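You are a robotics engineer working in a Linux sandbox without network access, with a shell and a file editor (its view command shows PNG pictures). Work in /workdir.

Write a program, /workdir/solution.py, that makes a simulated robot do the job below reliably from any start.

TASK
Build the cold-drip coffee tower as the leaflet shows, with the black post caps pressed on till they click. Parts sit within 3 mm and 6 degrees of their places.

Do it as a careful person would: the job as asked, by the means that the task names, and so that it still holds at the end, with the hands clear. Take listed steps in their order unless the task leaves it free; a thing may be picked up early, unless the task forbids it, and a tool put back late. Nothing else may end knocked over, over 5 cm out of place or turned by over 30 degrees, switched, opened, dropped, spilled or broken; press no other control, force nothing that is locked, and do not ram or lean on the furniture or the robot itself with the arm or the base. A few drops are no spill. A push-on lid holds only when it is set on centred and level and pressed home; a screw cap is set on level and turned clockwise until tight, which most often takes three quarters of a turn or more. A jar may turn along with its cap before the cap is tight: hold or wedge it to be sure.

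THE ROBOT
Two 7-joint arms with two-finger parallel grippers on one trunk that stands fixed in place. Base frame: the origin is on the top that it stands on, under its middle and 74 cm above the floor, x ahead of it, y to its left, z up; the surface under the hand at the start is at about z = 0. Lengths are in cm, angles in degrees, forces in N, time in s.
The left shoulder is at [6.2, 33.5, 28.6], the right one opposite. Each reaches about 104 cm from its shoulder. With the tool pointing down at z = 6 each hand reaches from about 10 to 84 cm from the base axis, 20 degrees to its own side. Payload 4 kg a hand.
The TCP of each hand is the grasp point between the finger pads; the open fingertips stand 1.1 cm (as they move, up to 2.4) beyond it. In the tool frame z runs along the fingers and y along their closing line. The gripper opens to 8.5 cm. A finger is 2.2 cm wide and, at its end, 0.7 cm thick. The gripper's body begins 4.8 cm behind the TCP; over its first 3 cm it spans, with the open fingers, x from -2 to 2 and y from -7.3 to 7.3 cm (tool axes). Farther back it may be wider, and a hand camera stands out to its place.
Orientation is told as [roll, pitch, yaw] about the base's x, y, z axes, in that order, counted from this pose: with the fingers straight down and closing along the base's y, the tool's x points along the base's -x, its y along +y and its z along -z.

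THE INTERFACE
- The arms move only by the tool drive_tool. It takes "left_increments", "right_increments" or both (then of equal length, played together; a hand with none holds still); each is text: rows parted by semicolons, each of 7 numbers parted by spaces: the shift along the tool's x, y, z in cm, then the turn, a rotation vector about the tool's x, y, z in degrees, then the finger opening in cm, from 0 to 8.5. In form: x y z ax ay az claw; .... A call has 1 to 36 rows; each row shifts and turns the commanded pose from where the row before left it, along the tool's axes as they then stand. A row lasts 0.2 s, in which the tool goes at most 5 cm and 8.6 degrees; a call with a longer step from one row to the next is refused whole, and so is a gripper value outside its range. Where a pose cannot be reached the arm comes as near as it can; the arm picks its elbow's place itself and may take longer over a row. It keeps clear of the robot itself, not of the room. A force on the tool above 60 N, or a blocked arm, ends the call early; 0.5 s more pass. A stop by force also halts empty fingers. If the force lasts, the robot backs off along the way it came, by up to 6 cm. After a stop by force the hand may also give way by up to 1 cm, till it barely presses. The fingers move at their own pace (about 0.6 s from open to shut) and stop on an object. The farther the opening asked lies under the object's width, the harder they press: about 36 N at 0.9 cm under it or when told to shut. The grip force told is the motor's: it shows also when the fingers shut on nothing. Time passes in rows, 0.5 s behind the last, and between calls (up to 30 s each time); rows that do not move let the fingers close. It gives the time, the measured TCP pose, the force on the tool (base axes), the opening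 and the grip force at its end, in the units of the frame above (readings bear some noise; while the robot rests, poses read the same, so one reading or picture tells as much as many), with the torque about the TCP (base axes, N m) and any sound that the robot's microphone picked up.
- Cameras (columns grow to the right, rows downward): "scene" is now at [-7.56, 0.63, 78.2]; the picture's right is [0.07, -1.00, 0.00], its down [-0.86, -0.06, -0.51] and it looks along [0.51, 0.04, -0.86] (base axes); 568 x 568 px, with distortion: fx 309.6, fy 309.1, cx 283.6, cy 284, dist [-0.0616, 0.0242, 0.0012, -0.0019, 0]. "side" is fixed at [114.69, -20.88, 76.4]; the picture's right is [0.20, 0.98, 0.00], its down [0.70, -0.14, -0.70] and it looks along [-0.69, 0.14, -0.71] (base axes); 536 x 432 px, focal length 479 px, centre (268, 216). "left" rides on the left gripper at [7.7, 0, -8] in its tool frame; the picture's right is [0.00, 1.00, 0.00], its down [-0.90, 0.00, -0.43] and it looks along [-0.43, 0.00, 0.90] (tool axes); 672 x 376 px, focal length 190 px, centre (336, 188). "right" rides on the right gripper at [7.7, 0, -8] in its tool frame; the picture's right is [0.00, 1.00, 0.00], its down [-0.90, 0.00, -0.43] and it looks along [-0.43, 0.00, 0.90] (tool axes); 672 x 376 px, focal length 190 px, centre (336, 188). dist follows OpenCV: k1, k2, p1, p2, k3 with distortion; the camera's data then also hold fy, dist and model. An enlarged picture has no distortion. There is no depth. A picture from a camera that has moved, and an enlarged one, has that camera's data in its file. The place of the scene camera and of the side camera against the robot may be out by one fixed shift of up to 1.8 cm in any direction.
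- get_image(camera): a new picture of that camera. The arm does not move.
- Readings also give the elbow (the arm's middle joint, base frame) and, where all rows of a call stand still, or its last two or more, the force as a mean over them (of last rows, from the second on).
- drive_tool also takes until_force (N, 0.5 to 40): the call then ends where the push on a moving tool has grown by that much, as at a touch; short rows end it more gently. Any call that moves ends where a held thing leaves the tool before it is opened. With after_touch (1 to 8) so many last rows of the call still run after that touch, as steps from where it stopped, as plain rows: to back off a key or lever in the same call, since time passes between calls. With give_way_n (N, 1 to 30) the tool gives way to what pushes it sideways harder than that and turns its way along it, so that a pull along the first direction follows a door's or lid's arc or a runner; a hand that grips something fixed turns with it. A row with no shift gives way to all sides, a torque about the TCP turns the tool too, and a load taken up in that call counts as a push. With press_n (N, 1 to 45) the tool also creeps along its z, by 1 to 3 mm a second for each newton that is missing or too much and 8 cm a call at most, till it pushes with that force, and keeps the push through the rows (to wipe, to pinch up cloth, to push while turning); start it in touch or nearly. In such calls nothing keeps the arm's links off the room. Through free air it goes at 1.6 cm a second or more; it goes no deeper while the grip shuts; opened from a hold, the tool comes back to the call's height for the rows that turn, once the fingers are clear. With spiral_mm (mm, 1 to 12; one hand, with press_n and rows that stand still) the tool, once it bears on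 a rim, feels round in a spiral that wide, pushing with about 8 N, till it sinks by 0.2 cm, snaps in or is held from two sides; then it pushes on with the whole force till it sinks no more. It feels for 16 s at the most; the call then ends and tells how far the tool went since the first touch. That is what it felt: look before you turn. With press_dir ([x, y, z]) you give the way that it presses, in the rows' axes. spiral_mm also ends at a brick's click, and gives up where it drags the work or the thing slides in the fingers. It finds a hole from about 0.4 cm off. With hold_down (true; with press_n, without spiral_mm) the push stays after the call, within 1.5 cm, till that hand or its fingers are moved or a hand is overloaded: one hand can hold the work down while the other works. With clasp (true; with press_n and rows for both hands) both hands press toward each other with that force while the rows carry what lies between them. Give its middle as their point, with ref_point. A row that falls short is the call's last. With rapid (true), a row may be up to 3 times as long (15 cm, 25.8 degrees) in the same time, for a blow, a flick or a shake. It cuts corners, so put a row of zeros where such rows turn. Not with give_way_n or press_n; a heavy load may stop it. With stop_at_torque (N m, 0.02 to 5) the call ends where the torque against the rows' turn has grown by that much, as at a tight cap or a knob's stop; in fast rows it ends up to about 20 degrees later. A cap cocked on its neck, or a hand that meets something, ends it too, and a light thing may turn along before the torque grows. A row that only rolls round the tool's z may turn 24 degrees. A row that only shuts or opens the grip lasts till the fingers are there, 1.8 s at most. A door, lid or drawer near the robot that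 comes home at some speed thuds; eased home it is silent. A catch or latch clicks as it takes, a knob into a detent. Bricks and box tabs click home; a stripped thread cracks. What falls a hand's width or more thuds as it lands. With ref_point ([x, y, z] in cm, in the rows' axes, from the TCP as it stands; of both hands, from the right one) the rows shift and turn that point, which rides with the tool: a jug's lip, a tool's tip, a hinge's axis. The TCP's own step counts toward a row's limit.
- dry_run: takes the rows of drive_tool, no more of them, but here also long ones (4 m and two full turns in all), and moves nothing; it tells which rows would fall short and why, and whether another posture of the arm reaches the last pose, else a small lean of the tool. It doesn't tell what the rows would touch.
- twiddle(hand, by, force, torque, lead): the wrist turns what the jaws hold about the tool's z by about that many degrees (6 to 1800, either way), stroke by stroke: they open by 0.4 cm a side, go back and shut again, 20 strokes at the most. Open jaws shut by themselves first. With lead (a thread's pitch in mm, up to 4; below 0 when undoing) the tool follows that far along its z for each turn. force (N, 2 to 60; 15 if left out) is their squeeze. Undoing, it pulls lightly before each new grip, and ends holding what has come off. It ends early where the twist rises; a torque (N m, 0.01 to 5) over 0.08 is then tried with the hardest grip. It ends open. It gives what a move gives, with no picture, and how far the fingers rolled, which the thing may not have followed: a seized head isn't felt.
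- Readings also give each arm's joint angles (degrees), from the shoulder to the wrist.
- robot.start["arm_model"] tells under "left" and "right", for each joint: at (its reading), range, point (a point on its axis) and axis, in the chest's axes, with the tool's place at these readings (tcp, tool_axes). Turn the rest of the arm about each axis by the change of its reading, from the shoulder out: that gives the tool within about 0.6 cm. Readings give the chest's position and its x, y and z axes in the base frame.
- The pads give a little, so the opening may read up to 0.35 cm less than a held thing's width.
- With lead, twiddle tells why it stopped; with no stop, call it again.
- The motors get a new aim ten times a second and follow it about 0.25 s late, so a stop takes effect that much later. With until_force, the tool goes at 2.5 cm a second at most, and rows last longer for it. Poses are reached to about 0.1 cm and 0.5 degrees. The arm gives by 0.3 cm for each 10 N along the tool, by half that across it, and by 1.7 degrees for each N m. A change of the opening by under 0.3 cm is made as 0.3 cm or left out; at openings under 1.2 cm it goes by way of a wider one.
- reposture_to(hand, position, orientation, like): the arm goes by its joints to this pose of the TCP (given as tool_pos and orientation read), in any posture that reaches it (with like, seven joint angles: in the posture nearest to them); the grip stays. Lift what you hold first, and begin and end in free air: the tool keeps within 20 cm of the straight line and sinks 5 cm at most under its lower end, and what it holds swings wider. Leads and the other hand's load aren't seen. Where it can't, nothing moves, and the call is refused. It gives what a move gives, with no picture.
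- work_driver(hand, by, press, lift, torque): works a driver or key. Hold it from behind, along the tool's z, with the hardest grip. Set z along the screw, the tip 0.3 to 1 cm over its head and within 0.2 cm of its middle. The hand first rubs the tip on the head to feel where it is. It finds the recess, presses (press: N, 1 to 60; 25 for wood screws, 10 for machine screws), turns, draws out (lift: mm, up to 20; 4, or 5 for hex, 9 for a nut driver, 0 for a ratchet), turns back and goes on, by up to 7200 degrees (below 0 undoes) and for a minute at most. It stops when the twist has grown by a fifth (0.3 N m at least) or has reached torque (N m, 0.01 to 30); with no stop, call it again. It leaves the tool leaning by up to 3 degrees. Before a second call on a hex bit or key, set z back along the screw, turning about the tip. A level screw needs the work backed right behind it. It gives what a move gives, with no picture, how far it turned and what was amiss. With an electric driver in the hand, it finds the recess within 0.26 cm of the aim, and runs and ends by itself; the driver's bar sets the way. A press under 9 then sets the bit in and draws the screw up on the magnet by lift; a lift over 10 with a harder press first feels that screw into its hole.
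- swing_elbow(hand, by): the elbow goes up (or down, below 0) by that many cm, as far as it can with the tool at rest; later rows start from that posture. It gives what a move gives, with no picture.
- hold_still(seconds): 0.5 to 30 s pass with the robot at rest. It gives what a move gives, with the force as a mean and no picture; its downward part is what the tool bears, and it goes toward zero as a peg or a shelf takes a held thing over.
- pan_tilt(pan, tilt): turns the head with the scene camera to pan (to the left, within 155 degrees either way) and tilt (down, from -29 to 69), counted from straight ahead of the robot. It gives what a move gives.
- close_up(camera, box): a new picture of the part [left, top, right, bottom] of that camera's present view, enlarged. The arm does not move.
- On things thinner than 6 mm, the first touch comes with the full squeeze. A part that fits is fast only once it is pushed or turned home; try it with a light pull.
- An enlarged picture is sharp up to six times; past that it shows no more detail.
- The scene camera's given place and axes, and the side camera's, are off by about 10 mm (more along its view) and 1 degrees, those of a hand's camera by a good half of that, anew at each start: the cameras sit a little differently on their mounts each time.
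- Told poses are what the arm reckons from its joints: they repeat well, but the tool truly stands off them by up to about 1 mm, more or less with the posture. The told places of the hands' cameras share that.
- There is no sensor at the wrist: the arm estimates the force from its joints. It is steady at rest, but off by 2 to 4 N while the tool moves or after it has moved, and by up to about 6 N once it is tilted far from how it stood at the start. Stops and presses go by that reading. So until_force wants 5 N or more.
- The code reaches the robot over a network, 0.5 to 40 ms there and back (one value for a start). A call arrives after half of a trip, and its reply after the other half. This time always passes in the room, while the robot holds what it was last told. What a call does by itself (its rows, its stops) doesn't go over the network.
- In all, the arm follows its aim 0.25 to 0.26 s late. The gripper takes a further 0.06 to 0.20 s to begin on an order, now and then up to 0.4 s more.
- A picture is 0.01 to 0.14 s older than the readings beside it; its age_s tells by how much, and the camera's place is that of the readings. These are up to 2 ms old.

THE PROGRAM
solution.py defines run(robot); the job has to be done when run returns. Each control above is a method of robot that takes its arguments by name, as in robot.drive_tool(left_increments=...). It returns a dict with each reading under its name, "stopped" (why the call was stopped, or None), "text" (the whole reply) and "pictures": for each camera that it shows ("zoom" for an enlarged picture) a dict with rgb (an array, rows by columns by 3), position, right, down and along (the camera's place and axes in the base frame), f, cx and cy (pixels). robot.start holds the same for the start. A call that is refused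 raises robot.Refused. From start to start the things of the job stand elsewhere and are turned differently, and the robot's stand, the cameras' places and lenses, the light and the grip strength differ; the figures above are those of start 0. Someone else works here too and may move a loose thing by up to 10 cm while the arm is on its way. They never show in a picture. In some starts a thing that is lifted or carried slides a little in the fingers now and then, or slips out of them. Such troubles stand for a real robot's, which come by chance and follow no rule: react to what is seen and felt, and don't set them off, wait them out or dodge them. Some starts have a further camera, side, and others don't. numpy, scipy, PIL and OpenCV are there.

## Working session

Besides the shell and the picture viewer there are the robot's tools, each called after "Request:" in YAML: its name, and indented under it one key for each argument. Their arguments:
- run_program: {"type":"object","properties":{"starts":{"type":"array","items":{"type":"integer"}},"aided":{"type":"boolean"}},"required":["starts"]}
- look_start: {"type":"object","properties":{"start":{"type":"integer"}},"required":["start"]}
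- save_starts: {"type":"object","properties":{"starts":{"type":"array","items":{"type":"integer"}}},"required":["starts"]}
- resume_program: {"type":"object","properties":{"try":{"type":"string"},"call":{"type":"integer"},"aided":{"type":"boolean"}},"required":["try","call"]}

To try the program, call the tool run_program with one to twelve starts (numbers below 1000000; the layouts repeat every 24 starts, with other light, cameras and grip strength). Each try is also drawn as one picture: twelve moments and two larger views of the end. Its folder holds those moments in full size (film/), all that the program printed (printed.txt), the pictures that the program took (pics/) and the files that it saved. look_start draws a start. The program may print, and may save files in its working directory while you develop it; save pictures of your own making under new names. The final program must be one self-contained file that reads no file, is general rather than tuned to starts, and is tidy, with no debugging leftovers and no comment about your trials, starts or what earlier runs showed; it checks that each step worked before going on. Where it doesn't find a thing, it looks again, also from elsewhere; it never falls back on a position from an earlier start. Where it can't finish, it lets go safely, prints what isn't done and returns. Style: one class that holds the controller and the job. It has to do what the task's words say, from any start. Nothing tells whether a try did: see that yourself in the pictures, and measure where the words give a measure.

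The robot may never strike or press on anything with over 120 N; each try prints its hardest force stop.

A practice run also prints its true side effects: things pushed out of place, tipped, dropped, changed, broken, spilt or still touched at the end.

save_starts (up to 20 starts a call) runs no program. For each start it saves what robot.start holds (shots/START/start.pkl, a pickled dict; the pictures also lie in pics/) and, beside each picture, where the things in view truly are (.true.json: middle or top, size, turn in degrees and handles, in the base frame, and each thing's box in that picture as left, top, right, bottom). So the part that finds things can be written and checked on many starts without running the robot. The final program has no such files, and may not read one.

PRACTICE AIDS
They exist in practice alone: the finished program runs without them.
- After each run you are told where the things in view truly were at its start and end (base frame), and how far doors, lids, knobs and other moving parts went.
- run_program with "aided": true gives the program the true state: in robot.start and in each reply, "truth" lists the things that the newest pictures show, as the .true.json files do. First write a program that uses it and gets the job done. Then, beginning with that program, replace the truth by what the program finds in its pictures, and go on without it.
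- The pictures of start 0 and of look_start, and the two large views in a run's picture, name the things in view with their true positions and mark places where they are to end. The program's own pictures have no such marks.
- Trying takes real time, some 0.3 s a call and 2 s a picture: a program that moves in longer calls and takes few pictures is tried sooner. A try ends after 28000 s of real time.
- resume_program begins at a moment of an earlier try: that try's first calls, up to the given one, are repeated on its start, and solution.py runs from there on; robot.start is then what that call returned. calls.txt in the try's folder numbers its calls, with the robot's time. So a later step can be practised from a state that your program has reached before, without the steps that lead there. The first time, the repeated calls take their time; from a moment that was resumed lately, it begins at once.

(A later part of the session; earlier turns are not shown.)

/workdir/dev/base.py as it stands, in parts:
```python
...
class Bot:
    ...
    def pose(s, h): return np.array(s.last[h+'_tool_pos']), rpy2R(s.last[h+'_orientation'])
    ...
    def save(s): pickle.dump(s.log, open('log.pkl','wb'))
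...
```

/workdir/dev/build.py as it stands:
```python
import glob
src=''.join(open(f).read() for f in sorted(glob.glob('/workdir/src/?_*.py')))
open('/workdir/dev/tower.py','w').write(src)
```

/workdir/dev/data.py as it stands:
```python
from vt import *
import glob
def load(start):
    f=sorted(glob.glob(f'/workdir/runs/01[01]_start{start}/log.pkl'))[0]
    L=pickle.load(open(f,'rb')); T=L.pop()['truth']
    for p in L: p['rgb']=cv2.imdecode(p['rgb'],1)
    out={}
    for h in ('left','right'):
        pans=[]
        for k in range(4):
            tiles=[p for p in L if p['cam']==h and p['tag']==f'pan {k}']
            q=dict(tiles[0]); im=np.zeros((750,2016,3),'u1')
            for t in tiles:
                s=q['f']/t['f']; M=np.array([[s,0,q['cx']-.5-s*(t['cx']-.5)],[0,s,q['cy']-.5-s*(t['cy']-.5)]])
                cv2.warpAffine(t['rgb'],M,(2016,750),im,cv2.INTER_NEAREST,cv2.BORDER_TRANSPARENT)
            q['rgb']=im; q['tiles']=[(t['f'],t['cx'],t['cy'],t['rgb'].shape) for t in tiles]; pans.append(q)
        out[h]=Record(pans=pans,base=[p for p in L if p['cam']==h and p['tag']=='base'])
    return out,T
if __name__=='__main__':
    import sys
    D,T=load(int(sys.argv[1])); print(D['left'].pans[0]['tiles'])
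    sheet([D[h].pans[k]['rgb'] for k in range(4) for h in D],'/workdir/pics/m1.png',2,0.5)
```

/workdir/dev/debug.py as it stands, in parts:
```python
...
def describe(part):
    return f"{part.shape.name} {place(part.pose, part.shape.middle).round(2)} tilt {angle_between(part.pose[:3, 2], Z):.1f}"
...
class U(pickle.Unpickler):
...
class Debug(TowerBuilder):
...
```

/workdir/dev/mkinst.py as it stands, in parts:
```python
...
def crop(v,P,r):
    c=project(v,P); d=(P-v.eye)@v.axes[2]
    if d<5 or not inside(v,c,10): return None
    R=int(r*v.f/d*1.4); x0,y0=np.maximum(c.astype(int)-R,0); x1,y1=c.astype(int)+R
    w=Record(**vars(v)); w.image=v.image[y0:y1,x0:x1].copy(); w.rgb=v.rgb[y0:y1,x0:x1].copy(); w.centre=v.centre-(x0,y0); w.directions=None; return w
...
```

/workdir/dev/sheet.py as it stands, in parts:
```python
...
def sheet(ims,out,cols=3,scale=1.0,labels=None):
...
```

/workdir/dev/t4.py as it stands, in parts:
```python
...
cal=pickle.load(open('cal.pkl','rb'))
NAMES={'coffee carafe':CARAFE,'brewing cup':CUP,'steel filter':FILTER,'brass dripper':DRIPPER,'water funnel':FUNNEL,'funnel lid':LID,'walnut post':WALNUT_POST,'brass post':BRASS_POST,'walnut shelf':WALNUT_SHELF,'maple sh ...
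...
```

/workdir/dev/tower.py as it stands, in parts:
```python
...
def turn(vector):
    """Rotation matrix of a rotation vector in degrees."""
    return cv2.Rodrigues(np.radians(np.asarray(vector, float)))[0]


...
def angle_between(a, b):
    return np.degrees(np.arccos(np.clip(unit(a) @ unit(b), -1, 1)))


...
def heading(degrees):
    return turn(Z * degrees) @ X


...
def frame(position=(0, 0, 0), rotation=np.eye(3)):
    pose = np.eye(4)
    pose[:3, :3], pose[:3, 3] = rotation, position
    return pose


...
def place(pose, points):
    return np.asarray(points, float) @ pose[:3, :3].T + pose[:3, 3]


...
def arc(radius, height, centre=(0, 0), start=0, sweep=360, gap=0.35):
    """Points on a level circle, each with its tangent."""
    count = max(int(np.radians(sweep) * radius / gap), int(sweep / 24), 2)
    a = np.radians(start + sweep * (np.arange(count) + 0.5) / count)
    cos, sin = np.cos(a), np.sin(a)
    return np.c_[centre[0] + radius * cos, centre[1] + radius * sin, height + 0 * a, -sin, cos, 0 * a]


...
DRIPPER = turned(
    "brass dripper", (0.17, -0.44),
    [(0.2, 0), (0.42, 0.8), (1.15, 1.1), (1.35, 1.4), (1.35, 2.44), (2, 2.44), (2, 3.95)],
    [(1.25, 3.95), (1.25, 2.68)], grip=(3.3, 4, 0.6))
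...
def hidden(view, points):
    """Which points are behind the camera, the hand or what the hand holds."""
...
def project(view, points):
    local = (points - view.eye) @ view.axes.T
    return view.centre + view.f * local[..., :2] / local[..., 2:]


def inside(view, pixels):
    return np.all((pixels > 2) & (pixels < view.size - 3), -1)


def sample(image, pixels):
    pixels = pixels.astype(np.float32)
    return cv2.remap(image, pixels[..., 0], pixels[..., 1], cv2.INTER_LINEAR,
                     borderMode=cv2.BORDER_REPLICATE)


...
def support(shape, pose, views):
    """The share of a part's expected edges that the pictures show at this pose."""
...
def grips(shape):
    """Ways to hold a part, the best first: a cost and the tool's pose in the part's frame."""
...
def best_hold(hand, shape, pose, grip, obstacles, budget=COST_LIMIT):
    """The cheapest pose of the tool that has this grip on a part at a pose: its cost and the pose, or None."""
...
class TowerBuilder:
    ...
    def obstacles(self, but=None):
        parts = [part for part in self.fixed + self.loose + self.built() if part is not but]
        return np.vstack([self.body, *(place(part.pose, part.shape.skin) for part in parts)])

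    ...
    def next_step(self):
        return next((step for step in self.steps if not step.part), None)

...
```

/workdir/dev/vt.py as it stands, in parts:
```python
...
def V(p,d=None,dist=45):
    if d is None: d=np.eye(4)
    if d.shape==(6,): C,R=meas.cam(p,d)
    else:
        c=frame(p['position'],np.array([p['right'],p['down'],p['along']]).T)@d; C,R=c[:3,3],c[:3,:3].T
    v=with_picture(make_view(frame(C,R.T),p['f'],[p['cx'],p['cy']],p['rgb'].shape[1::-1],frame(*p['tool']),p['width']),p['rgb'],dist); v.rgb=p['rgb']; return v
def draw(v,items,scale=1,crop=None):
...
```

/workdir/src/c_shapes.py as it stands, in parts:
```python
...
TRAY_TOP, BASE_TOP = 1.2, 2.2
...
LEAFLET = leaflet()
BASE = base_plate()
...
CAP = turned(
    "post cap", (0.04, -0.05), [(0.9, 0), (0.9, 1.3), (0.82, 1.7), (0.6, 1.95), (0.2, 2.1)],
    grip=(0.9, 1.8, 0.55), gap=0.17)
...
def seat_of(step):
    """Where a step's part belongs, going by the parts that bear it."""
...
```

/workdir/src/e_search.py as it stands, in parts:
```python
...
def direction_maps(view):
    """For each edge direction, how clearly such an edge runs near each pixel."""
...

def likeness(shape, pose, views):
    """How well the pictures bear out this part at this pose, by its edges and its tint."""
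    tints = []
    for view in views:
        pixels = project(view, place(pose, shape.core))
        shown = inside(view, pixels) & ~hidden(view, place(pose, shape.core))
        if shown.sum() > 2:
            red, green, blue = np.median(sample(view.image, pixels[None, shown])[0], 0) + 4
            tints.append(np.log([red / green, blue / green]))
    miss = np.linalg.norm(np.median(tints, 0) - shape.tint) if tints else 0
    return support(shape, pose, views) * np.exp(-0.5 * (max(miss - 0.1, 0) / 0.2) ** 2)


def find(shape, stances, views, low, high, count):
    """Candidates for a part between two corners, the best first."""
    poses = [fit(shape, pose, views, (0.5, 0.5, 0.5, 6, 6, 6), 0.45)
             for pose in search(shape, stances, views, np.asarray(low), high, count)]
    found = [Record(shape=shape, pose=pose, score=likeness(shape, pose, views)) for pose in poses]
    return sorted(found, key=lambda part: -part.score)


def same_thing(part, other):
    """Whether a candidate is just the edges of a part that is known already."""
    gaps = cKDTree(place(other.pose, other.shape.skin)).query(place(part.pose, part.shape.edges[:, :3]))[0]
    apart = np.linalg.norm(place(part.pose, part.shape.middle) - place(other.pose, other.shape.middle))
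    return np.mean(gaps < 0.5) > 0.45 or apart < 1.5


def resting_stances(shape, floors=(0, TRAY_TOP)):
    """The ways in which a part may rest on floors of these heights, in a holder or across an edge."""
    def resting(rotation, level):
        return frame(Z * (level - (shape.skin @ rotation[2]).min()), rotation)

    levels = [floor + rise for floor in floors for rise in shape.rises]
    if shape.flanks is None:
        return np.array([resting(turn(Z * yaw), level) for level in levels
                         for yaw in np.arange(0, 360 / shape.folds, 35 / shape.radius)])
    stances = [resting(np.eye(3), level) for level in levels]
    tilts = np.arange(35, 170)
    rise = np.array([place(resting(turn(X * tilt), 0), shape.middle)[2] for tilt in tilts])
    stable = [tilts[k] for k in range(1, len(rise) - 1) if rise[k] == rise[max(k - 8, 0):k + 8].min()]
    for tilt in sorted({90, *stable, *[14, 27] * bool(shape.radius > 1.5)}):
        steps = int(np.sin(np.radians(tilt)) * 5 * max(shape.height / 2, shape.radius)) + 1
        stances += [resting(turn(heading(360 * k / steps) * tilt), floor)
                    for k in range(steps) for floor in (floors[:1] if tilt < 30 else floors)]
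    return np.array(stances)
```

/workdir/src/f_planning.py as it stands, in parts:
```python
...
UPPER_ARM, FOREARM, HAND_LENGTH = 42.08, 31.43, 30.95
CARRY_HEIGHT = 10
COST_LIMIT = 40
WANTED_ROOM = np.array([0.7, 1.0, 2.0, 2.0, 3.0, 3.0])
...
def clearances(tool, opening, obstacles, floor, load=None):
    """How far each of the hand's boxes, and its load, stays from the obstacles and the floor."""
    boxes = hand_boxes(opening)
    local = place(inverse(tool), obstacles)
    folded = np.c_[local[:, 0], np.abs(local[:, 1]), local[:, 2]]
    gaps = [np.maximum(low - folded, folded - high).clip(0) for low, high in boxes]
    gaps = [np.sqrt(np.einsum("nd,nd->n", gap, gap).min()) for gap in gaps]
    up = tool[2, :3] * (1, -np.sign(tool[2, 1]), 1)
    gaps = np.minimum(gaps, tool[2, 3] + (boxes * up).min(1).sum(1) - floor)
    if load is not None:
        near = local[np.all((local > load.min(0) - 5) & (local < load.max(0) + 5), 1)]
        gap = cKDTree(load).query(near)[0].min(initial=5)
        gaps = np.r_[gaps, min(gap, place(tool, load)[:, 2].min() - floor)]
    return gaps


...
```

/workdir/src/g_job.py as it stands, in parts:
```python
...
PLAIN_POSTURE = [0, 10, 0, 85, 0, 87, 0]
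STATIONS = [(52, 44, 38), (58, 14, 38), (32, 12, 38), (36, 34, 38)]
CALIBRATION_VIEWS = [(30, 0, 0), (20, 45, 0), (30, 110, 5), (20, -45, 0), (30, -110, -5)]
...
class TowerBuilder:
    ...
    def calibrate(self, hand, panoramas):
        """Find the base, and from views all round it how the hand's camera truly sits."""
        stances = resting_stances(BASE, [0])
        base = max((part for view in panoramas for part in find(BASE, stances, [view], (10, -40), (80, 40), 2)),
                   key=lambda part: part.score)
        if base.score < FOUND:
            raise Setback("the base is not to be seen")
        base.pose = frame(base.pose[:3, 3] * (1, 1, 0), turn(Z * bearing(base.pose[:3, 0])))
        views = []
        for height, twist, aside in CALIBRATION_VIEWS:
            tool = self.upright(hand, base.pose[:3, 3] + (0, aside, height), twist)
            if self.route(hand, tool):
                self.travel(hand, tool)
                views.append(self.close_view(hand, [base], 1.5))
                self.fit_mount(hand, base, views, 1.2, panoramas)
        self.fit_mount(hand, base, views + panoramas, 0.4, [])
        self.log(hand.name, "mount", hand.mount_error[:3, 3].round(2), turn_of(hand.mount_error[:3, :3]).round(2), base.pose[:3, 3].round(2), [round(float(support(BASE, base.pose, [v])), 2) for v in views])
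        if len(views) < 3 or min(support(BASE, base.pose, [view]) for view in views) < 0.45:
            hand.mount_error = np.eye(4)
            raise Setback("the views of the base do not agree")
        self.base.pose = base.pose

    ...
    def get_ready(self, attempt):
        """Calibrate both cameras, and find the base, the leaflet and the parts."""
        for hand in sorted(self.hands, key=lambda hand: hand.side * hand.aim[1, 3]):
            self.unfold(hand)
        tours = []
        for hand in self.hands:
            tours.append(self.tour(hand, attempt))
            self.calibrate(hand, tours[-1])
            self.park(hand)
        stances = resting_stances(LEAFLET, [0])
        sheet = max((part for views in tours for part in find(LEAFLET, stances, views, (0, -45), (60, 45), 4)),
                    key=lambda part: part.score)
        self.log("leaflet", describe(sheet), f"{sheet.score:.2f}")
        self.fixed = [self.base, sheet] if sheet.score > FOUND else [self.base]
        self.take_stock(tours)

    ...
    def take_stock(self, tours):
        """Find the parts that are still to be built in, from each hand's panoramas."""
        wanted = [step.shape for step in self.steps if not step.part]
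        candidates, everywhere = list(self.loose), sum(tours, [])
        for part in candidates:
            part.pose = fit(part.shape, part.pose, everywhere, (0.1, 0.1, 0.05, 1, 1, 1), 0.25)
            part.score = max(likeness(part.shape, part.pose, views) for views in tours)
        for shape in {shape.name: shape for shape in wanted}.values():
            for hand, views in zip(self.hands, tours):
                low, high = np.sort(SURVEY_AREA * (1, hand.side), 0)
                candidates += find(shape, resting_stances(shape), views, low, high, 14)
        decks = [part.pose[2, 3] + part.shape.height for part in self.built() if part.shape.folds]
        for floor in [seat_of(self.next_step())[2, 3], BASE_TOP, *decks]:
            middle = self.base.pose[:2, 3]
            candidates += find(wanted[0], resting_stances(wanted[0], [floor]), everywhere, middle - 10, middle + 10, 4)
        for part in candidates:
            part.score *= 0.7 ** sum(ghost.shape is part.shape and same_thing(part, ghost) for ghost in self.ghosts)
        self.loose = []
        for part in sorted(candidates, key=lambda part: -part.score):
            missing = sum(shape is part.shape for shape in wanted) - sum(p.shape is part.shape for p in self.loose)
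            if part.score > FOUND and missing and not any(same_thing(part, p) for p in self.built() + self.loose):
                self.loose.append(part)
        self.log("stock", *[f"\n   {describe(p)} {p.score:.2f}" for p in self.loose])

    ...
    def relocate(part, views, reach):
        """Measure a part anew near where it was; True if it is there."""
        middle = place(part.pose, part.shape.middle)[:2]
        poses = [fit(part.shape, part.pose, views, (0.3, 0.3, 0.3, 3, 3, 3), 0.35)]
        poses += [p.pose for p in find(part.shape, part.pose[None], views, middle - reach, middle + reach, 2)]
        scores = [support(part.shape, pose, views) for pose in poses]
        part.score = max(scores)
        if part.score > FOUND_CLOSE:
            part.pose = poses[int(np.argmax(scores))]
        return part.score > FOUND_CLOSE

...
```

Request:
run_program:
  starts: [0,2,6,23]
  aided: true

```text
start 0: the program ran to its end; ended at 893 s after 711 calls; force stops 0; side effects: none; picture: runs/015_start0/film.png
truly, at the start (base frame, cm): coffee tower base middle [40.2, -8.0, 1.3], turned 129.0 degrees; walnut post middle [71.1, -36.4, 7.8], turned 135.0 degrees; brass post middle [64.6, -39.1, 6.6], turned 135.0 degrees; walnut post middle [67.2, -32.5, 7.8], turned 135.0 degrees; brass post middle [60.7, -35.2, 6.6], turned 135.0 degrees; walnut post middle [63.3, -28.7, 7.8], turned 135.0 degrees; brass post middle [56.8, -31.3, 6.6], turned 135.0 degrees; walnut shelf middle [76.2, -24.1, 2.5], turned 135.0 degrees; maple shelf middle [67.0, -18.6, 2.5], turned -165.0 degrees; coffee carafe middle [27.9, 9.7, 5.2], turned -56.0 degrees; brewing cup middle [22.2, 19.1, 5.0], turned 139.0 degrees; steel filter middle [44.8,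 11.2, 3.6], turned -170.0 degrees; brass dripper middle [22.2, 3.4, 3.2], turned -180.0 degrees; water funnel middle [12.6, 13.8, 5.6], turned -171.0 degrees; funnel lid middle [23.6, 38.8, 2.8], turned 110.0 degrees; post cap middle [59.4, -24.1, 2.3], turned 45.0 degrees
truly, at the end (base frame, cm): coffee tower base middle [40.2, -7.9, 1.3], turned 129.0 degrees; walnut post middle [39.2, -1.4, 7.5], turned 179.0 degrees; brass post middle [46.5, -10.3, 18.7], turned 165.0 degrees; walnut post middle [46.4, -10.3, 7.5], turned 180.0 degrees; brass post middle [35.2, -12.0, 18.7], turned 179.0 degrees; walnut post middle [35.1, -12.1, 7.5], turned -165.0 degrees; brass post middle [39.3, -1.4, 18.7], turned -164.0 degrees; walnut shelf middle [39.0, -9.0, 12.2], turned 129.0 degrees; maple shelf middle [41.9, -8.5, 23.2], turned -111.0 degrees; coffee carafe middle [40.3, -8.0, 6.2], turned -56.0 degrees; brewing cup middle [40.3, -7.9, 14.9], turned 109.0 degrees; steel filter middle [40.3, -7.8, 16.7], turned 172.0 degrees; brass dripper middle [40.4, -7.9, 23.3], turned 150.0 degrees; water funnel middle [40.5, -7.9, 28.4], turned -171.0 degrees; funnel lid middle [40.5, -7.9, 33.6], turned 70.0 degrees; post cap middle [35.2, -12.0, 24.8], turned 75.0 degrees
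Setback at the brass post: the brass post has gone from its place
Setback at the brass post: the fingers met something at the brass post
The tower is built.
built 17 real 1370 s

start 2: the program ran to its end; ended at 640 s after 667 calls; force stops 0; side effects: none; picture: runs/015_start2/film.png
truly, at the start (base frame, cm): coffee tower base middle [46.4, 3.7, 1.3], turned 66.0 degrees; walnut post middle [44.5, -36.0, 7.8], turned 90.0 degrees; brass post middle [38.0, -33.3, 6.6], turned 90.0 degrees; walnut post middle [44.5, -30.5, 7.8], turned 90.0 degrees; brass post middle [38.0, -27.8, 6.6], turned 90.0 degrees; walnut post middle [44.5, -25.0, 7.8], turned 90.0 degrees; brass post middle [38.0, -22.3, 6.6], turned 90.0 degrees; walnut shelf middle [56.8, -30.9, 2.5], turned 90.0 degrees; maple shelf middle [54.2, -20.5, 2.5], turned 150.0 degrees; coffee carafe middle [57.6, 23.6, 5.2], turned 118.0 degrees; brewing cup middle [45.6, 34.5, 5.0], turned 89.0 degrees; steel filter middle [36.9, 14.5, 1.4], turned 178.0 degrees; brass dripper middle [46.8, 27.8, 3.2], turned -76.0 degrees; water funnel middle [51.5, 54.2, 4.4], turned -117.0 degrees; funnel lid middle [62.5, 49.2, 2.1], turned 133.0 degrees; post cap middle [45.0, -19.0, 2.3], turned 0.0 degrees
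truly, at the end (base frame, cm): coffee tower base middle [46.4, 3.7, 1.3], turned 66.0 degrees; walnut post middle [40.4, 6.4, 7.5], turned 164.0 degrees; brass post middle [38.0, -33.3, 6.6], turned 90.0 degrees; walnut post middle [51.8, 7.6, 7.5], turned 118.0 degrees; brass post middle [38.0, -27.8, 6.6], turned 90.0 degrees; walnut post middle [47.1, -2.9, 7.5], turned 74.0 degrees; brass post middle [38.0, -22.3, 6.6], turned 90.0 degrees; walnut shelf middle [46.6, 2.1, 12.2], turned -174.0 degrees; maple shelf middle [54.2, -20.5, 2.5], turned 150.0 degrees; coffee carafe middle [46.5, 3.7, 6.2], turned 103.0 degrees; brewing cup middle [46.5, 3.6, 14.9], turned 59.0 degrees; steel filter middle [36.9, 14.5, 1.4], turned 178.0 degrees; brass dripper middle [46.8, 27.8, 3.2], turned -76.0 degrees; water funnel middle [51.5, 54.2, 4.4], turned -117.0 degrees; funnel lid middle [62.5, 49.2, 2.1], turned 133.0 degrees; post cap middle [45.0, -19.0, 2.3], turned 0.0 degrees
Setback at the steel filter: no steel filter is in sight and reach
Setback at the steel filter: no steel filter is in sight and reach
Setback at the steel filter: no steel filter is in sight and reach
Setback at the steel filter: no steel filter is in sight and reach
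Setback at the steel filter: no steel filter is in sight and reach
Setback at the steel filter: no steel filter is in sight and reach
Setback at the steel filter: no steel filter is in sight and reach
Setback at the steel filter: no steel filter is in sight and reach
Not built in: steel filter, brass post, brass post, brass post, maple shelf, post cap, post cap, post cap, brass dripper, water funnel, funnel lid
built 6 real 990 s

start 6: the program ran to its end; ended at 806 s after 591 calls; force stops 0; side effects: none; picture: runs/015_start6/film.png
truly, at the start (base frame, cm): coffee tower base middle [46.4, -4.4, 1.3], turned 90.0 degrees; walnut post middle [44.5, -46.0, 7.8], turned 90.0 degrees; brass post middle [38.0, -43.3, 6.6], turned 90.0 degrees; walnut post middle [44.5, -40.5, 7.8], turned 90.0 degrees; brass post middle [38.0, -37.8, 6.6], turned 90.0 degrees; walnut post middle [44.5, -35.0, 7.8], turned 90.0 degrees; brass post middle [38.0, -32.3, 6.6], turned 90.0 degrees; walnut shelf middle [56.8, -40.9, 2.5], turned 90.0 degrees; maple shelf middle [54.2, -30.5, 2.5], turned 150.0 degrees; coffee carafe middle [37.5, 9.0, 4.5], turned 179.0 degrees; brewing cup middle [48.3, 25.1, 5.0], turned 85.0 degrees; steel filter middle [58.4, 8.5, 4.2], turned -50.0 degrees; brass dripper middle [59.8, 0.3, 2.0], turned 13.0 degrees; water funnel middle [47.4, 44.4, 2.9], turned 172.0 degrees; funnel lid middle [61.2, 35.8, 2.8], turned -35.0 degrees; post cap middle [45.0, -29.0, 2.3], turned 0.0 degrees
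truly, at the end (base frame, cm): coffee tower base middle [46.4, -4.4, 1.3], turned 90.0 degrees; walnut post middle [39.9, -4.4, 7.5], turned -164.0 degrees; brass post middle [49.8, -10.1, 18.7], turned 135.0 degrees; walnut post middle [49.7, -10.1, 7.5], turned 150.0 degrees; brass post middle [49.8, 1.3, 18.7], turned -166.0 degrees; walnut post middle [49.8, 1.3, 7.5], turned 136.0 degrees; brass post middle [40.0, -4.4, 18.7], turned 134.0 degrees; walnut shelf middle [44.9, -4.4, 12.2], turned 90.0 degrees; maple shelf middle [47.4, -5.8, 23.2], turned -150.0 degrees; coffee carafe middle [46.4, -4.4, 6.2], turned 178.0 degrees; brewing cup middle [46.6, -4.4, 14.9], turned 56.0 degrees; steel filter middle [46.6, -4.5, 16.7], turned -37.0 degrees; brass dripper middle [46.6, -4.4, 23.3], turned -1.0 degrees; water funnel middle [46.7, -4.4, 28.4], turned 10.0 degrees; funnel lid middle [46.7, -4.5, 33.6], turned -101.0 degrees; post cap middle [40.0, -4.4, 24.8], turned 0.0 degrees
The tower is built.
built 17 real 1259 s

start 23: the program ran to its end; ended at 1198 s after 1067 calls; force stops 0; side effects: none; picture: runs/015_start23/film.png
truly, at the start (base frame, cm): coffee tower base middle [44.1, -6.7, 1.3], turned 124.0 degrees; walnut post middle [70.8, -36.0, 7.8], turned 137.0 degrees; brass post middle [64.4, -38.9, 6.6], turned 137.0 degrees; walnut post middle [66.8, -32.3, 7.8], turned 137.0 degrees; brass post middle [60.4, -35.2, 6.6], turned 137.0 degrees; walnut post middle [62.8, -28.5, 7.8], turned 137.0 degrees; brass post middle [56.4, -31.5, 6.6], turned 137.0 degrees; walnut shelf middle [75.5, -23.5, 2.5], turned 137.0 degrees; maple shelf middle [66.1, -18.4, 2.5], turned -163.0 degrees; coffee carafe middle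 [30.1, 2.3, 4.7], turned 111.0 degrees; brewing cup middle [22.3, 16.2, 5.0], turned 135.0 degrees; steel filter middle [33.9, 16.6, 4.8], turned 16.0 degrees; brass dripper middle [28.7, 28.3, 2.6], turned -12.0 degrees; water funnel middle [20.0, 34.0, 4.4], turned -42.0 degrees; funnel lid middle [9.3, 16.5, 2.8], turned -26.0 degrees; post cap middle [58.7, -24.1, 2.3], turned 47.0 degrees
truly, at the end (base frame, cm): coffee tower base middle [44.1, -6.7, 1.3], turned 124.0 degrees; walnut post middle [43.7, -0.1, 7.5], turned -163.0 degrees; brass post middle [50.1, -9.5, 18.7], turned 166.0 degrees; walnut post middle [50.1, -9.5, 7.5], turned -177.0 degrees; brass post middle [38.7, -10.3, 18.7], turned -178.0 degrees; walnut post middle [38.7, -10.3, 7.5], turned -177.0 degrees; brass post middle [43.7, -0.1, 18.7], turned 168.0 degrees; walnut shelf middle [42.7, -7.5, 12.2], turned 124.0 degrees; maple shelf middle [45.7, -7.3, 23.2], turned -116.0 degrees; coffee carafe middle [44.1, -6.7, 6.2], turned 112.0 degrees; brewing cup middle [44.2, -6.6, 14.9], turned 106.0 degrees; steel filter middle [44.3, -6.7, 16.7], turned 0.0 degrees; brass dripper middle [44.3, -6.7, 23.3], turned -3.0 degrees; water funnel middle [44.3, -6.7, 28.4], turned -43.0 degrees; funnel lid middle [44.4, -6.6, 33.6], turned 9.0 degrees; post cap middle [38.7, -10.3, 24.8], turned 77.0 degrees
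Setback at the brass post: the brass post has gone from its place
Setback at the brass post: the fingers did not close on the brass post
Setback at the brass post: the fingers did not close on the brass post
Setback at the brass post: the fingers did not close on the brass post
Setback at the brass post: the fingers did not close on the brass post
Setback at the brass post: the brass post has gone from its place
Setback at the water funnel: the right hand fell short
The tower is built.
built 17 real 1750 s
```

```bash
cd /workdir; for s in 0 23; do echo == $s; grep -n "mount\|leaflet\|SETBACK\|brass post\|^stock\|short" runs/015_start$s/log.txt | grep -v bearer | cut -c1-150 | head -42; done; echo; grep -A14 "^short" runs/015_start23/log.txt | grep -v "left_\|moment\|width\|grasp" | cut -c1-200; grep -h "steel filter" runs/015_start2/log.txt | head -3
```

```text
== 0
2:left mount [-0.32  0.02  0.24] [-0.58 -0.28  0.68] [40.3  -8.11 -0.  ] [0.86, 0.86, 0.88, 0.86, 0.83]
3:right mount [-0.25  0.15  0.93] [-0.2   0.83  0.45] [40.34 -7.95  0.  ] [0.87, 0.85, 0.88, 0.85, 0.83]
4:leaflet leaflet [ 32.69 -20.69  13.26] tilt 0.2 0.73
5:stock 
18:   brass post [ 56.92 -31.34   6.55] tilt 0.1 0.59 
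19:   brass post [ 60.8  -35.25   6.55] tilt 0.2 0.59 
22:   brass post [56.94 12.2   0.05] tilt 89.7 0.47
117:brass post, right hand, t 398.1 [-5.2, 11.0, 14.2, 80.9, -2.7, 88.5, 3.1]
118:   brass post [ 56.89 -31.38   6.54] tilt 0.2 0.78 cost 0.0 lean 0
130:brass post, right hand, t 441.8 [36.9, 7.6, -8.7, 98.2, 1.3, 73.9, -6.1]
131:   brass post [ 60.76 -35.24   6.6 ] tilt 0.2 0.78 cost 0.0 lean 0
143:brass post, left hand, t 481.4 [-13.4, 10.7, 4.0, 81.3, -0.9, 87.8, 1.0]
144:SETBACK the brass post has gone from its place 491.5
147:stock 
155:   brass post [31.86 37.28  0.1 ] tilt 90.3 0.49
157:brass post, left hand, t 519.0 [-6.8, 10.7, 12.3, 81.6, -2.4, 87.8, 2.6]
158:   brass post [30.81 38.48  0.39] tilt 90.2 0.62 cost 24.6 lean 15
160:SETBACK the fingers met something at the brass post 548.2
163:stock 
171:   brass post [ 64.69 -39.08   6.67] tilt 0.3 0.61
173:brass post, right hand, t 577.0 [9.5, 11.9, 33.0, 81.5, -6.2, 88.5, 7.1]
174:   brass post [ 64.66 -39.17   6.6 ] tilt 0.2 0.82 cost 0.0 lean 0
== 23
2:left mount [-0.42  0.3  -0.37] [-0.09  0.53  0.06] [44.12 -6.54 -0.  ] [0.81, 0.84, 0.87, 0.85, 0.85]
3:right mount [-0.18 -0.1  -1.06] [0.12 0.77 0.03] [43.97 -6.58 -0.  ] [0.8, 0.81, 0.83, 0.82, 0.76]
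4:leaflet leaflet [ 24.41 -13.76  13.07] tilt 1.2 0.59
5:stock 
15:   brass post [ 56.31 -31.32   6.59] tilt 0.0 0.61 
21:   brass post [32.3  37.13  0.06] tilt 90.0 0.55 
22:   brass post [35.2  34.22  0.07] tilt 89.9 0.50
117:brass post, right hand, t 392.5 [0.3, 11.2, 20.9, 81.0, -3.7, 88.6, 4.4]
118:   brass post [ 56.32 -31.28   6.58] tilt 0.2 0.79 cost 0.0 lean 0
130:brass post, left hand, t 435.7 [-15.0, 11.3, 1.3, 80.1, 0.1, 88.8, 0.3]
131:SETBACK the brass post has gone from its place 450.9
134:stock 
142:   brass post [ 60.36 -35.12   6.61] tilt 0.9 0.56 
143:   brass post [34.17 35.25  0.04] tilt 90.1 0.51
145:brass post, right hand, t 478.7 [8.9, 12.1, 33.1, 81.2, -6.8, 89.0, 7.6]
146:   brass post [ 60.32 -35.     6.53] tilt 0.2 0.81 cost 0.0 lean 0
158:brass post, left hand, t 531.0 [-35.8, 13.3, -26.1, 79.1, 5.9, 89.3, -5.8]
159:   brass post [33.03 36.53  0.36] tilt 90.6 0.62 cost 18.0 lean 15
163:SETBACK the fingers did not close on the brass post 549.1
166:stock 
174:   brass post [44.5  24.88  0.05] tilt 90.1 0.44
176:brass post, left hand, t 578.4 [-29.5, 12.5, -17.6, 79.3, 3.9, 89.2, -3.4]
177:   brass post [45.44 23.93  0.76] tilt 91.9 0.47 cost 11.3 lean 32
181:SETBACK the fingers did not close on the brass post 609.1
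184:stock 
192:   brass post [23.95 45.55  0.11] tilt 89.8 0.47
194:brass post, left hand, t 637.6 [-18.3, 11.3, -2.5, 80.2, 0.5, 88.4, -0.5]
195:   brass post [23.98 45.59  0.43] tilt 89.2 0.59 cost 15.2 lean 21
199:SETBACK the fingers did not close on the brass post 666.4
202:stock 
210:   brass post [32.46 33.92  0.11] tilt 89.6 0.46
212:brass post, left hand, t 696.1 [-21.9, 11.6, -7.3, 80.0, 1.5, 88.6, -1.9]
213:   brass post [32.91 33.52  0.37] tilt 89.9 0.49 cost 19.4 lean 15
217:SETBACK the fingers did not close on the brass post 728.9
220:stock 
228:   brass post [52.55 16.78  0.2 ] tilt 89.9 0.45
230:brass post, left hand, t 756.0 [-7.3, 10.7, 11.2, 81.1, -2.0, 88.1, 2.3]
231:SETBACK the brass post has gone from its place 777.3
234:stock 
238:   brass post [ 64.39 -38.73   6.64] tilt 0.3 0.67 
244:brass post, right hand, t 806.3 [10.6, 12.0, 35.2, 81.4, -7.1, 88.9, 8.0]
245:   brass post [ 64.39 -38.74   6.57] tilt 0.3 0.81 cost 0.0 lean 0

short [20.1 34.2 15.8] [ 0.1 -0.   0.1] t: 1059.3
right_tool_pos: [20.95, 33.75, 19.64]
right_orientation: [-0.1, 0.1, -174.4]
right_contact_force: [2.2, 1.3, -1.0]
   steel filter [36.85 14.72  1.46] tilt 104.4 0.51 
SETBACK no steel filter is in sight and reach 350.1
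   steel filter [36.92 14.7   1.43] tilt 103.3 0.41
```

```bash
cd /workdir; grep -n "@call" runs/015_start2/log.txt | sed -n 8,9p; cat > dev/tp3.py <<'EOF'
from debug import *
import sys
b=Debug.__new__(Debug); vars(b).update(U(open(sys.argv[1],'rb')).load())
step=b.next_step(); p=[p for p in b.loose if p.shape is step.shape][0]
print(describe(p),'axis',p.pose[:3,2].round(2),'foot',p.pose[:3,3].round(2))
for q in b.fixed+b.loose: print(describe(q))
ob=b.obstacles(but=p)
for h in b.hands:
  for c,g in grips(p.shape):
    t,tp=best_hold(h,p.shape,p.pose,g,ob); u,up=best_hold(h,p.shape,seat_of(step),g,ob)
    if tp is not None or (up is not None and g[0,2]>=0): print(h.name,f'{c:.1f} pitch {angle_between(g[:3,2],-Z):.0f} take {t:.1f} put {u:.1f}', None if tp is None else round(angle_between(tp[:3,2],-Z)),end=' | ')
EOF
python3 dev/tp3.py runs/015_start2/state/$(grep "@call" runs/015_start2/log.txt | sed -n 8p | awk '{print $2}').pkl; python3 -c "
from PIL import Image
a=Image.open('/workdir/shots/2/pics/000_scene.png').crop((180,220,380,360)).resize((800,560),Image.LANCZOS); a.save('/workdir/pics/m1.png')"
```

```text
103:@call 255 troubled False real 510
105:@call 255 troubled True real 511
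steel filter [36.85 14.72  1.46] tilt 104.4 axis [-0.1  -0.96 -0.25] foot [37.22 18.21  2.36]
base [46.3   3.87  1.3 ] tilt 0.2
leaflet [29.79  2.27 13.3 ] tilt 0.1
maple shelf [ 54.94 -18.91   2.52] tilt 0.3
post cap [ 44.95 -13.83   2.28] tilt 0.6
post cap [ 44.95 -18.83   2.27] tilt 1.0
brass dripper [46.86 27.94  3.17] tilt 1.1
water funnel [51.57 54.35  4.47] tilt 0.2
brass post [ 37.97 -22.16   6.59] tilt 0.4
post cap [ 39.45 -16.35   2.27] tilt 1.5
brass post [ 37.98 -33.13   6.55] tilt 0.2
funnel lid [62.57 49.35  2.26] tilt 15.2
brass post [ 37.96 -27.62   6.58] tilt 0.2
steel filter [36.85 14.72  1.46] tilt 104.4
left 0.0 pitch 0 take 40.0 put 0.6 None | left 0.8 pitch 0 take 40.0 put 0.0 None | left 1.2 pitch 15 take 40.0 put 1.6 None | left 1.4 pitch 0 take 40.0 put 0.0 None | left 1.9 pitch 15 take 40.0 put 0.7 None | left 2.0 pitch 0 take 40.0 put 0.0 None | left 2.4 pitch 30 take 40.0 put 2.7 None | left 2.6 pitch 15 take 40.0 put 0.3 None | left 3.1 pitch 30 take 40.0 put 1.7 None | left 3.2 pitch 15 take 40.0 put 0.2 None | left 3.6 pitch 45 take 40.0 put 3.8 None | left 3.8 pitch 30 take 40.0 put 1.3 None | left 4.3 pitch 45 take 40.0 put 3.6 None | left 4.4 pitch 30 take 40.0 put 0.9 None | left 4.8 pitch 60 take 40.0 put 5.7 None | left 5.0 pitch 45 take 40.0 put 2.6 None | left 5.5 pitch 60 take 40.0 put 5.2 None | left 5.6 pitch 45 take 40.0 put 2.3 None | left 6.2 pitch 60 take 40.0 put 5.1 None | left 6.8 pitch 75 take 40.0 put 7.3 None | left 6.8 pitch 60 take 40.0 put 4.3 None | left 7.4 pitch 75 take 40.0 put 7.3 None | left 8.0 pitch 75 take 40.0 put 7.3 None | right 0.0 pitch 0 take 40.0 put 0.6 None | right 0.8 pitch 0 take 40.0 put 0.0 None | right 1.2 pitch 15 take 40.0 put 1.7 None | right 1.4 pitch 0 take 40.0 put 0.0 None | right 1.9 pitch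 15 take 40.0 put 0.8 None | right 2.0 pitch 0 take 40.0 put 0.0 None | right 2.4 pitch 30 take 40.0 put 2.8 None | right 2.6 pitch 15 take 40.0 put 0.3 None | right 3.1 pitch 30 take 40.0 put 1.8 None | right 3.2 pitch 15 take 40.0 put 0.3 None | right 3.6 pitch 45 take 40.0 put 3.8 None | right 3.8 pitch 30 take 40.0 put 1.3 None | right 4.3 pitch 45 take 40.0 put 3.6 None | right 4.4 pitch 30 take 40.0 put 1.0 None | right 4.8 pitch 60 take 40.0 put 5.8 None | right 5.0 pitch 45 take 40.0 put 2.6 None | right 5.5 pitch 60 take 40.0 put 5.2 None | right 5.6 pitch 45 take 40.0 put 2.3 None | right 6.2 pitch 60 take 40.0 put 5.1 None | right 6.8 pitch 75 take 40.0 put 7.5 None | right 6.8 pitch 60 take 40.0 put 4.3 None | right 7.4 pitch 75 take 40.0 put 7.3 None | right 8.0 pitch 75 take 40.0 put 7.3 None | right 10.4 pitch 105 take 2.8 put 40.0 15 | 
```

View /workdir/pics/m1.png

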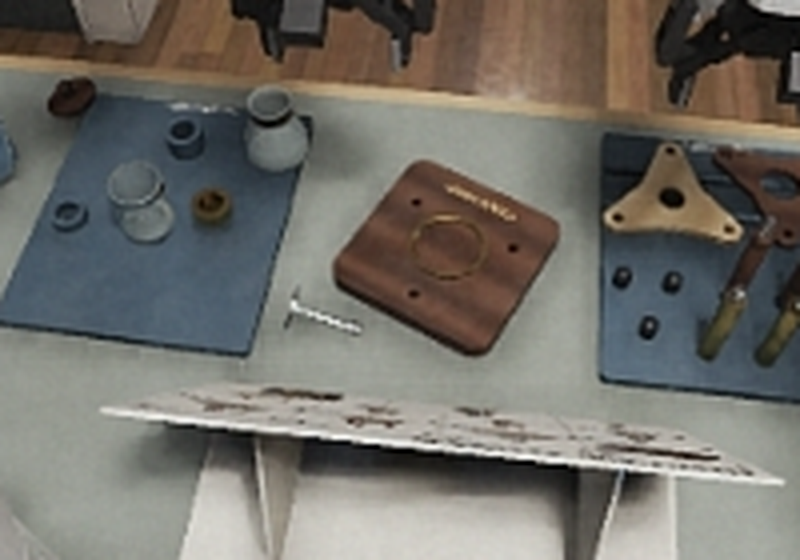

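```bash
cd /workdir; python3 - <<'EOF'
def sub(f,a,b,n=1):
    s=open(f).read(); assert s.count(a)>=1,(f,a); open(f,'w').write(s.replace(a,b,n))
def between(f,a,b,new):
    s=open(f).read(); i=s.index(a); j=s.index(b,i) if b else len(s); open(f,'w').write(s[:i]+new+s[j:])
g='src/g_job.py'; f='src/f_planning.py'; e='src/e_search.py'; c='src/c_shapes.py'
between(e,'def resting_stances',None,'''def resting(shape, rotation, floor):
    return frame(Z * (floor - (shape.skin @ rotation[2]).min()), rotation)


def stable_tilts(shape):
    """The tilts at which a turned part lies still on a flat top."""
    tilts = np.arange(35, 170)
    rise = np.array([place(resting(shape, turn(X * tilt), 0), shape.middle)[2] for tilt in tilts])
    return [tilts[k] for k in range(1, len(rise) - 1) if rise[k] == rise[max(k - 8, 0):k + 8].min()]


def upright_stances(shape, floors):
    """The ways in which a part may stand on floors of these heights, or in a holder there."""
    yaws = np.arange(0, 360 / shape.folds, 35 / shape.radius) if shape.folds else [0]
    return np.array([resting(shape, turn(Z * yaw), floor + rise)
                     for floor in floors for rise in shape.rises for yaw in yaws])


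def tipped_stances(shape, floors):
    """The ways in which a part may lie on these floors, or lean on an edge."""
    tilts = (12,) if shape.folds else {90, *stable_tilts(shape), *[14, 27] * bool(shape.radius > 1.5)}
    stances = []
    for tilt in tilts:
        count = int(np.sin(np.radians(tilt)) * 5 * max(shape.height / 2, shape.radius)) + 1
        stances += [resting(shape, turn(heading(360 * k / count) * tilt) @ stance[:3, :3], floor)
                    for k in range(count) for floor in (floors[:1] if tilt < 30 else floors)
                    for stance in upright_stances(shape, [0])[::len(shape.rises)]]
    return np.array(stances)


def find_anyhow(shape, floors, views, low, high, count):
    """Candidates for a part that stands or, less likely, lies between two corners."""
    tipped = find(shape, tipped_stances(shape, floors), views, low, high, count)
    return find(shape, upright_stances(shape, floors), views, low, high, count) + tipped


def clutter(view, spot, radius):
    """How much of an edge shows round a spot on the table, from 0 to 1."""
    points = spot + np.vstack([arc(r, TRAY_TOP / 2, gap=0.5)[:, :3] for r in np.arange(0.5, radius, 0.5)])
    pixels = project(view, points)
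    if not inside(view, pixels).all() or hidden(view, points).any():
        return 1
    strength = np.hstack([sample(maps, pixels[None])[0] for maps in direction_maps(view)]).max(1)
    return np.mean(strength > 128 + 30)


''')
between(e,'def likeness','def find(','''def sunk(shape, pose):
    """Whether a part at this pose would be partly inside the table."""
    return place(pose, shape.skin)[:, 2].min() < -0.45


def likeness(shape, pose, views):
    """How well the pictures bear out this part at this pose, by its edges and its tint."""
    tints = []
    for view in views:
        pixels = project(view, place(pose, shape.core))
        shown = inside(view, pixels) & ~hidden(view, place(pose, shape.core))
        if shown.sum() > 2:
            red, green, blue = np.median(sample(view.image, pixels[None, shown])[0], 0) + 4
            tints.append(np.log([red / green, blue / green]))
    miss = np.linalg.norm(np.median(tints, 0) - shape.tint) if tints else 0
    return support(shape, pose, views) * np.exp(-0.5 * (max(miss - 0.1, 0) / 0.2) ** 2)


''')
sub(g,'resting_stances(BASE, [0])','upright_stances(BASE, [0])',9)
sub(g,'resting_stances(LEAFLET, [0])','upright_stances(LEAFLET, [0])')
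sub(g,'candidates += find(shape, resting_stances(shape), views, low, high, 14)','candidates += find_anyhow(shape, (0, TRAY_TOP), views, low, high, 12)')
sub(g,'candidates += find(wanted[0], resting_stances(wanted[0], [floor]), everywhere, middle - 10, middle + 10, 4)','candidates += find_anyhow(wanted[0], [floor], everywhere, middle - 10, middle + 10, 3)')
sub(g,'''            part.score *= 0.7 ** sum(ghost.shape is part.shape and same_thing(part, ghost) for ghost in self.ghosts)
''','''            doubts = sum(ghost.shape is part.shape and same_thing(part, ghost) for ghost in self.ghosts)
            part.score *= 0.7 ** (doubts + 2 * sunk(part.shape, part.pose) + 0.3 * (part.pose[2, 2] < 0.7))
''')
sub(g,'scores = [support(part.shape, pose, views) for pose in poses]','scores = [support(part.shape, pose, views) * (not sunk(part.shape, pose)) for pose in poses]')
sub(g,'STATIONS = [(52, 44, 38)','STATIONS = [(57, 44, 38)')
sub(f,'''    gaps = [np.maximum(low - folded, folded - high).clip(0) for low, high in boxes]
''','''    gaps = [np.maximum(low - folded, folded - high).clip(0) for low, high in boxes]
    gaps[WRIST][:, :2] = (np.hypot(*local[:, :2].T) - boxes[WRIST, 1, 0]).clip(0)[:, None] * (1, 0)
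''')
sub(f,'CARRY_HEIGHT = 10\n','WRIST = 4\nCARRY_HEIGHT = 10\n')
EOF
cat > dev/ts.py <<'EOF'
# offline stock-taking test
from debug import *
from data import load,V
from t4 import NAMES,cal
import sys
class Fake: pass
class Q(Debug):
    def log(self,*w): pass
for s in map(int,sys.argv[1:]):
    D,T=load(s); t=time.time()
    st=pickle.load(open(f'/workdir/shots/{s}/start.pkl','rb')); r=Fake(); r.start=st
    b=Q(r); tb=[x for x in T if 'base' in x['name']][0]
    b.base.pose=frame((*tb['centre'][:2],0),turn(Z*(tb['yaw']+90))); b.fixed=[b.base]
    tours=[[V(p,cal[s,h]) for p in D[h].pans] for h in ('left','right')]
    b.take_stock(tours)
    out=[]
    for p in b.loose:
        e=min(np.linalg.norm(place(p.pose,p.shape.middle)-x['centre']) for x in T if NAMES.get(x['name']) is p.shape)
        if (e>0.5 and not p.shape.folds and not (p.shape is CAP and e<7)) or e>2.2 and p.shape is not CAP: out.append('BAD '+describe(p)+f' {p.score:.2f} e {e:.1f}')
        elif p.score<0.5: out.append(f'{p.shape.name} {p.score:.2f}')
    print(s,len(b.loose),f'{time.time()-t:.0f}s',' | '.join(out),flush=True)
EOF
cd dev; (python3 ts.py 0 1 2 3 4 5 > /tmp/a.txt 2>&1 &  python3 ts.py 6 7 8 9 10 11 > /tmp/b.txt 2>&1; wait); cat /tmp/a.txt /tmp/b.txt
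```

```text
0 17 41s 
1 17 41s 
2 17 38s brewing cup 0.50 | steel filter 0.44
3 17 43s 
4 17 43s 
5 17 46s brewing cup 0.49
6 17 41s 
7 17 41s 
8 17 38s brewing cup 0.44
9 16 44s 
10 17 44s 
11 17 44s 
```

```bash
cd /workdir/dev; cat > ts2.py <<'EOF'
from debug import *
from data import load,V,sheet
from t4 import NAMES,cal
D,T=load(9)
views=[V(p,cal[9,'left']) for p in D['left'].pans]
print(stable_tilts(DRIPPER),[x for x in T if 'dripper' in x['name']])
for n in NAMES: 
    if not NAMES[n].folds: print(n,stable_tilts(NAMES[n]),end='; ')
print()
c=find_anyhow(DRIPPER,(0,1.2),views,(2,-12),(86,66),12)
c.sort(key=lambda p:-p.score)
for p in c[:5]: print(describe(p),round(p.score,2),round(support(DRIPPER,p.pose,views),2))
c=find_anyhow(DRIPPER,(0,1.2),views,(50,25),(56,31),3); c.sort(key=lambda p:-p.score)
for p in c[:3]: print(describe(p),round(p.score,2),round(support(DRIPPER,p.pose,views),2))
sheet([draw(v,[(DRIPPER,c[0].pose)],3,crop=((53,28,2.6),5)) for v in views],'/workdir/pics/m1.png',4,0.75)
EOF
python3 ts2.py
```

```text
[np.int64(56)] [{'name': 'brass dripper', 'centre': [53.4, 28.3, 2.6], 'size': [4.0, 4.0, 3.9], 'yaw': 77.0, 'tilt': 57, 'foot_top_z': [-0.4, 5.6]}]
coffee carafe [np.int64(102)]; brewing cup [np.int64(90)]; steel filter [np.int64(104)]; brass dripper [np.int64(56)]; water funnel [np.int64(90)]; funnel lid [np.int64(140)]; walnut post [np.int64(90)]; brass post [np.int64(90)]; post cap [np.int64(90), np.int64(159)]; 
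brass dripper [53.   -7.    1.68] tilt 106.1 0.28 0.34
brass dripper [51.94 -8.04  1.64] tilt 94.4 0.19 0.23
brass dripper [51.91 -6.92  1.83] tilt 93.6 0.19 0.22
brass dripper [42.6  -8.55  1.29] tilt 52.4 0.18 0.22
brass dripper [46.07 -6.25  1.83] tilt 7.9 0.15 0.19
brass dripper [53.24 28.49  2.58] tilt 56.9 0.51 0.51
brass dripper [52.92 30.16  1.4 ] tilt 58.4 0.16 0.18
brass dripper [53.38 28.76  1.67] tilt 3.9 0.15 0.15
```

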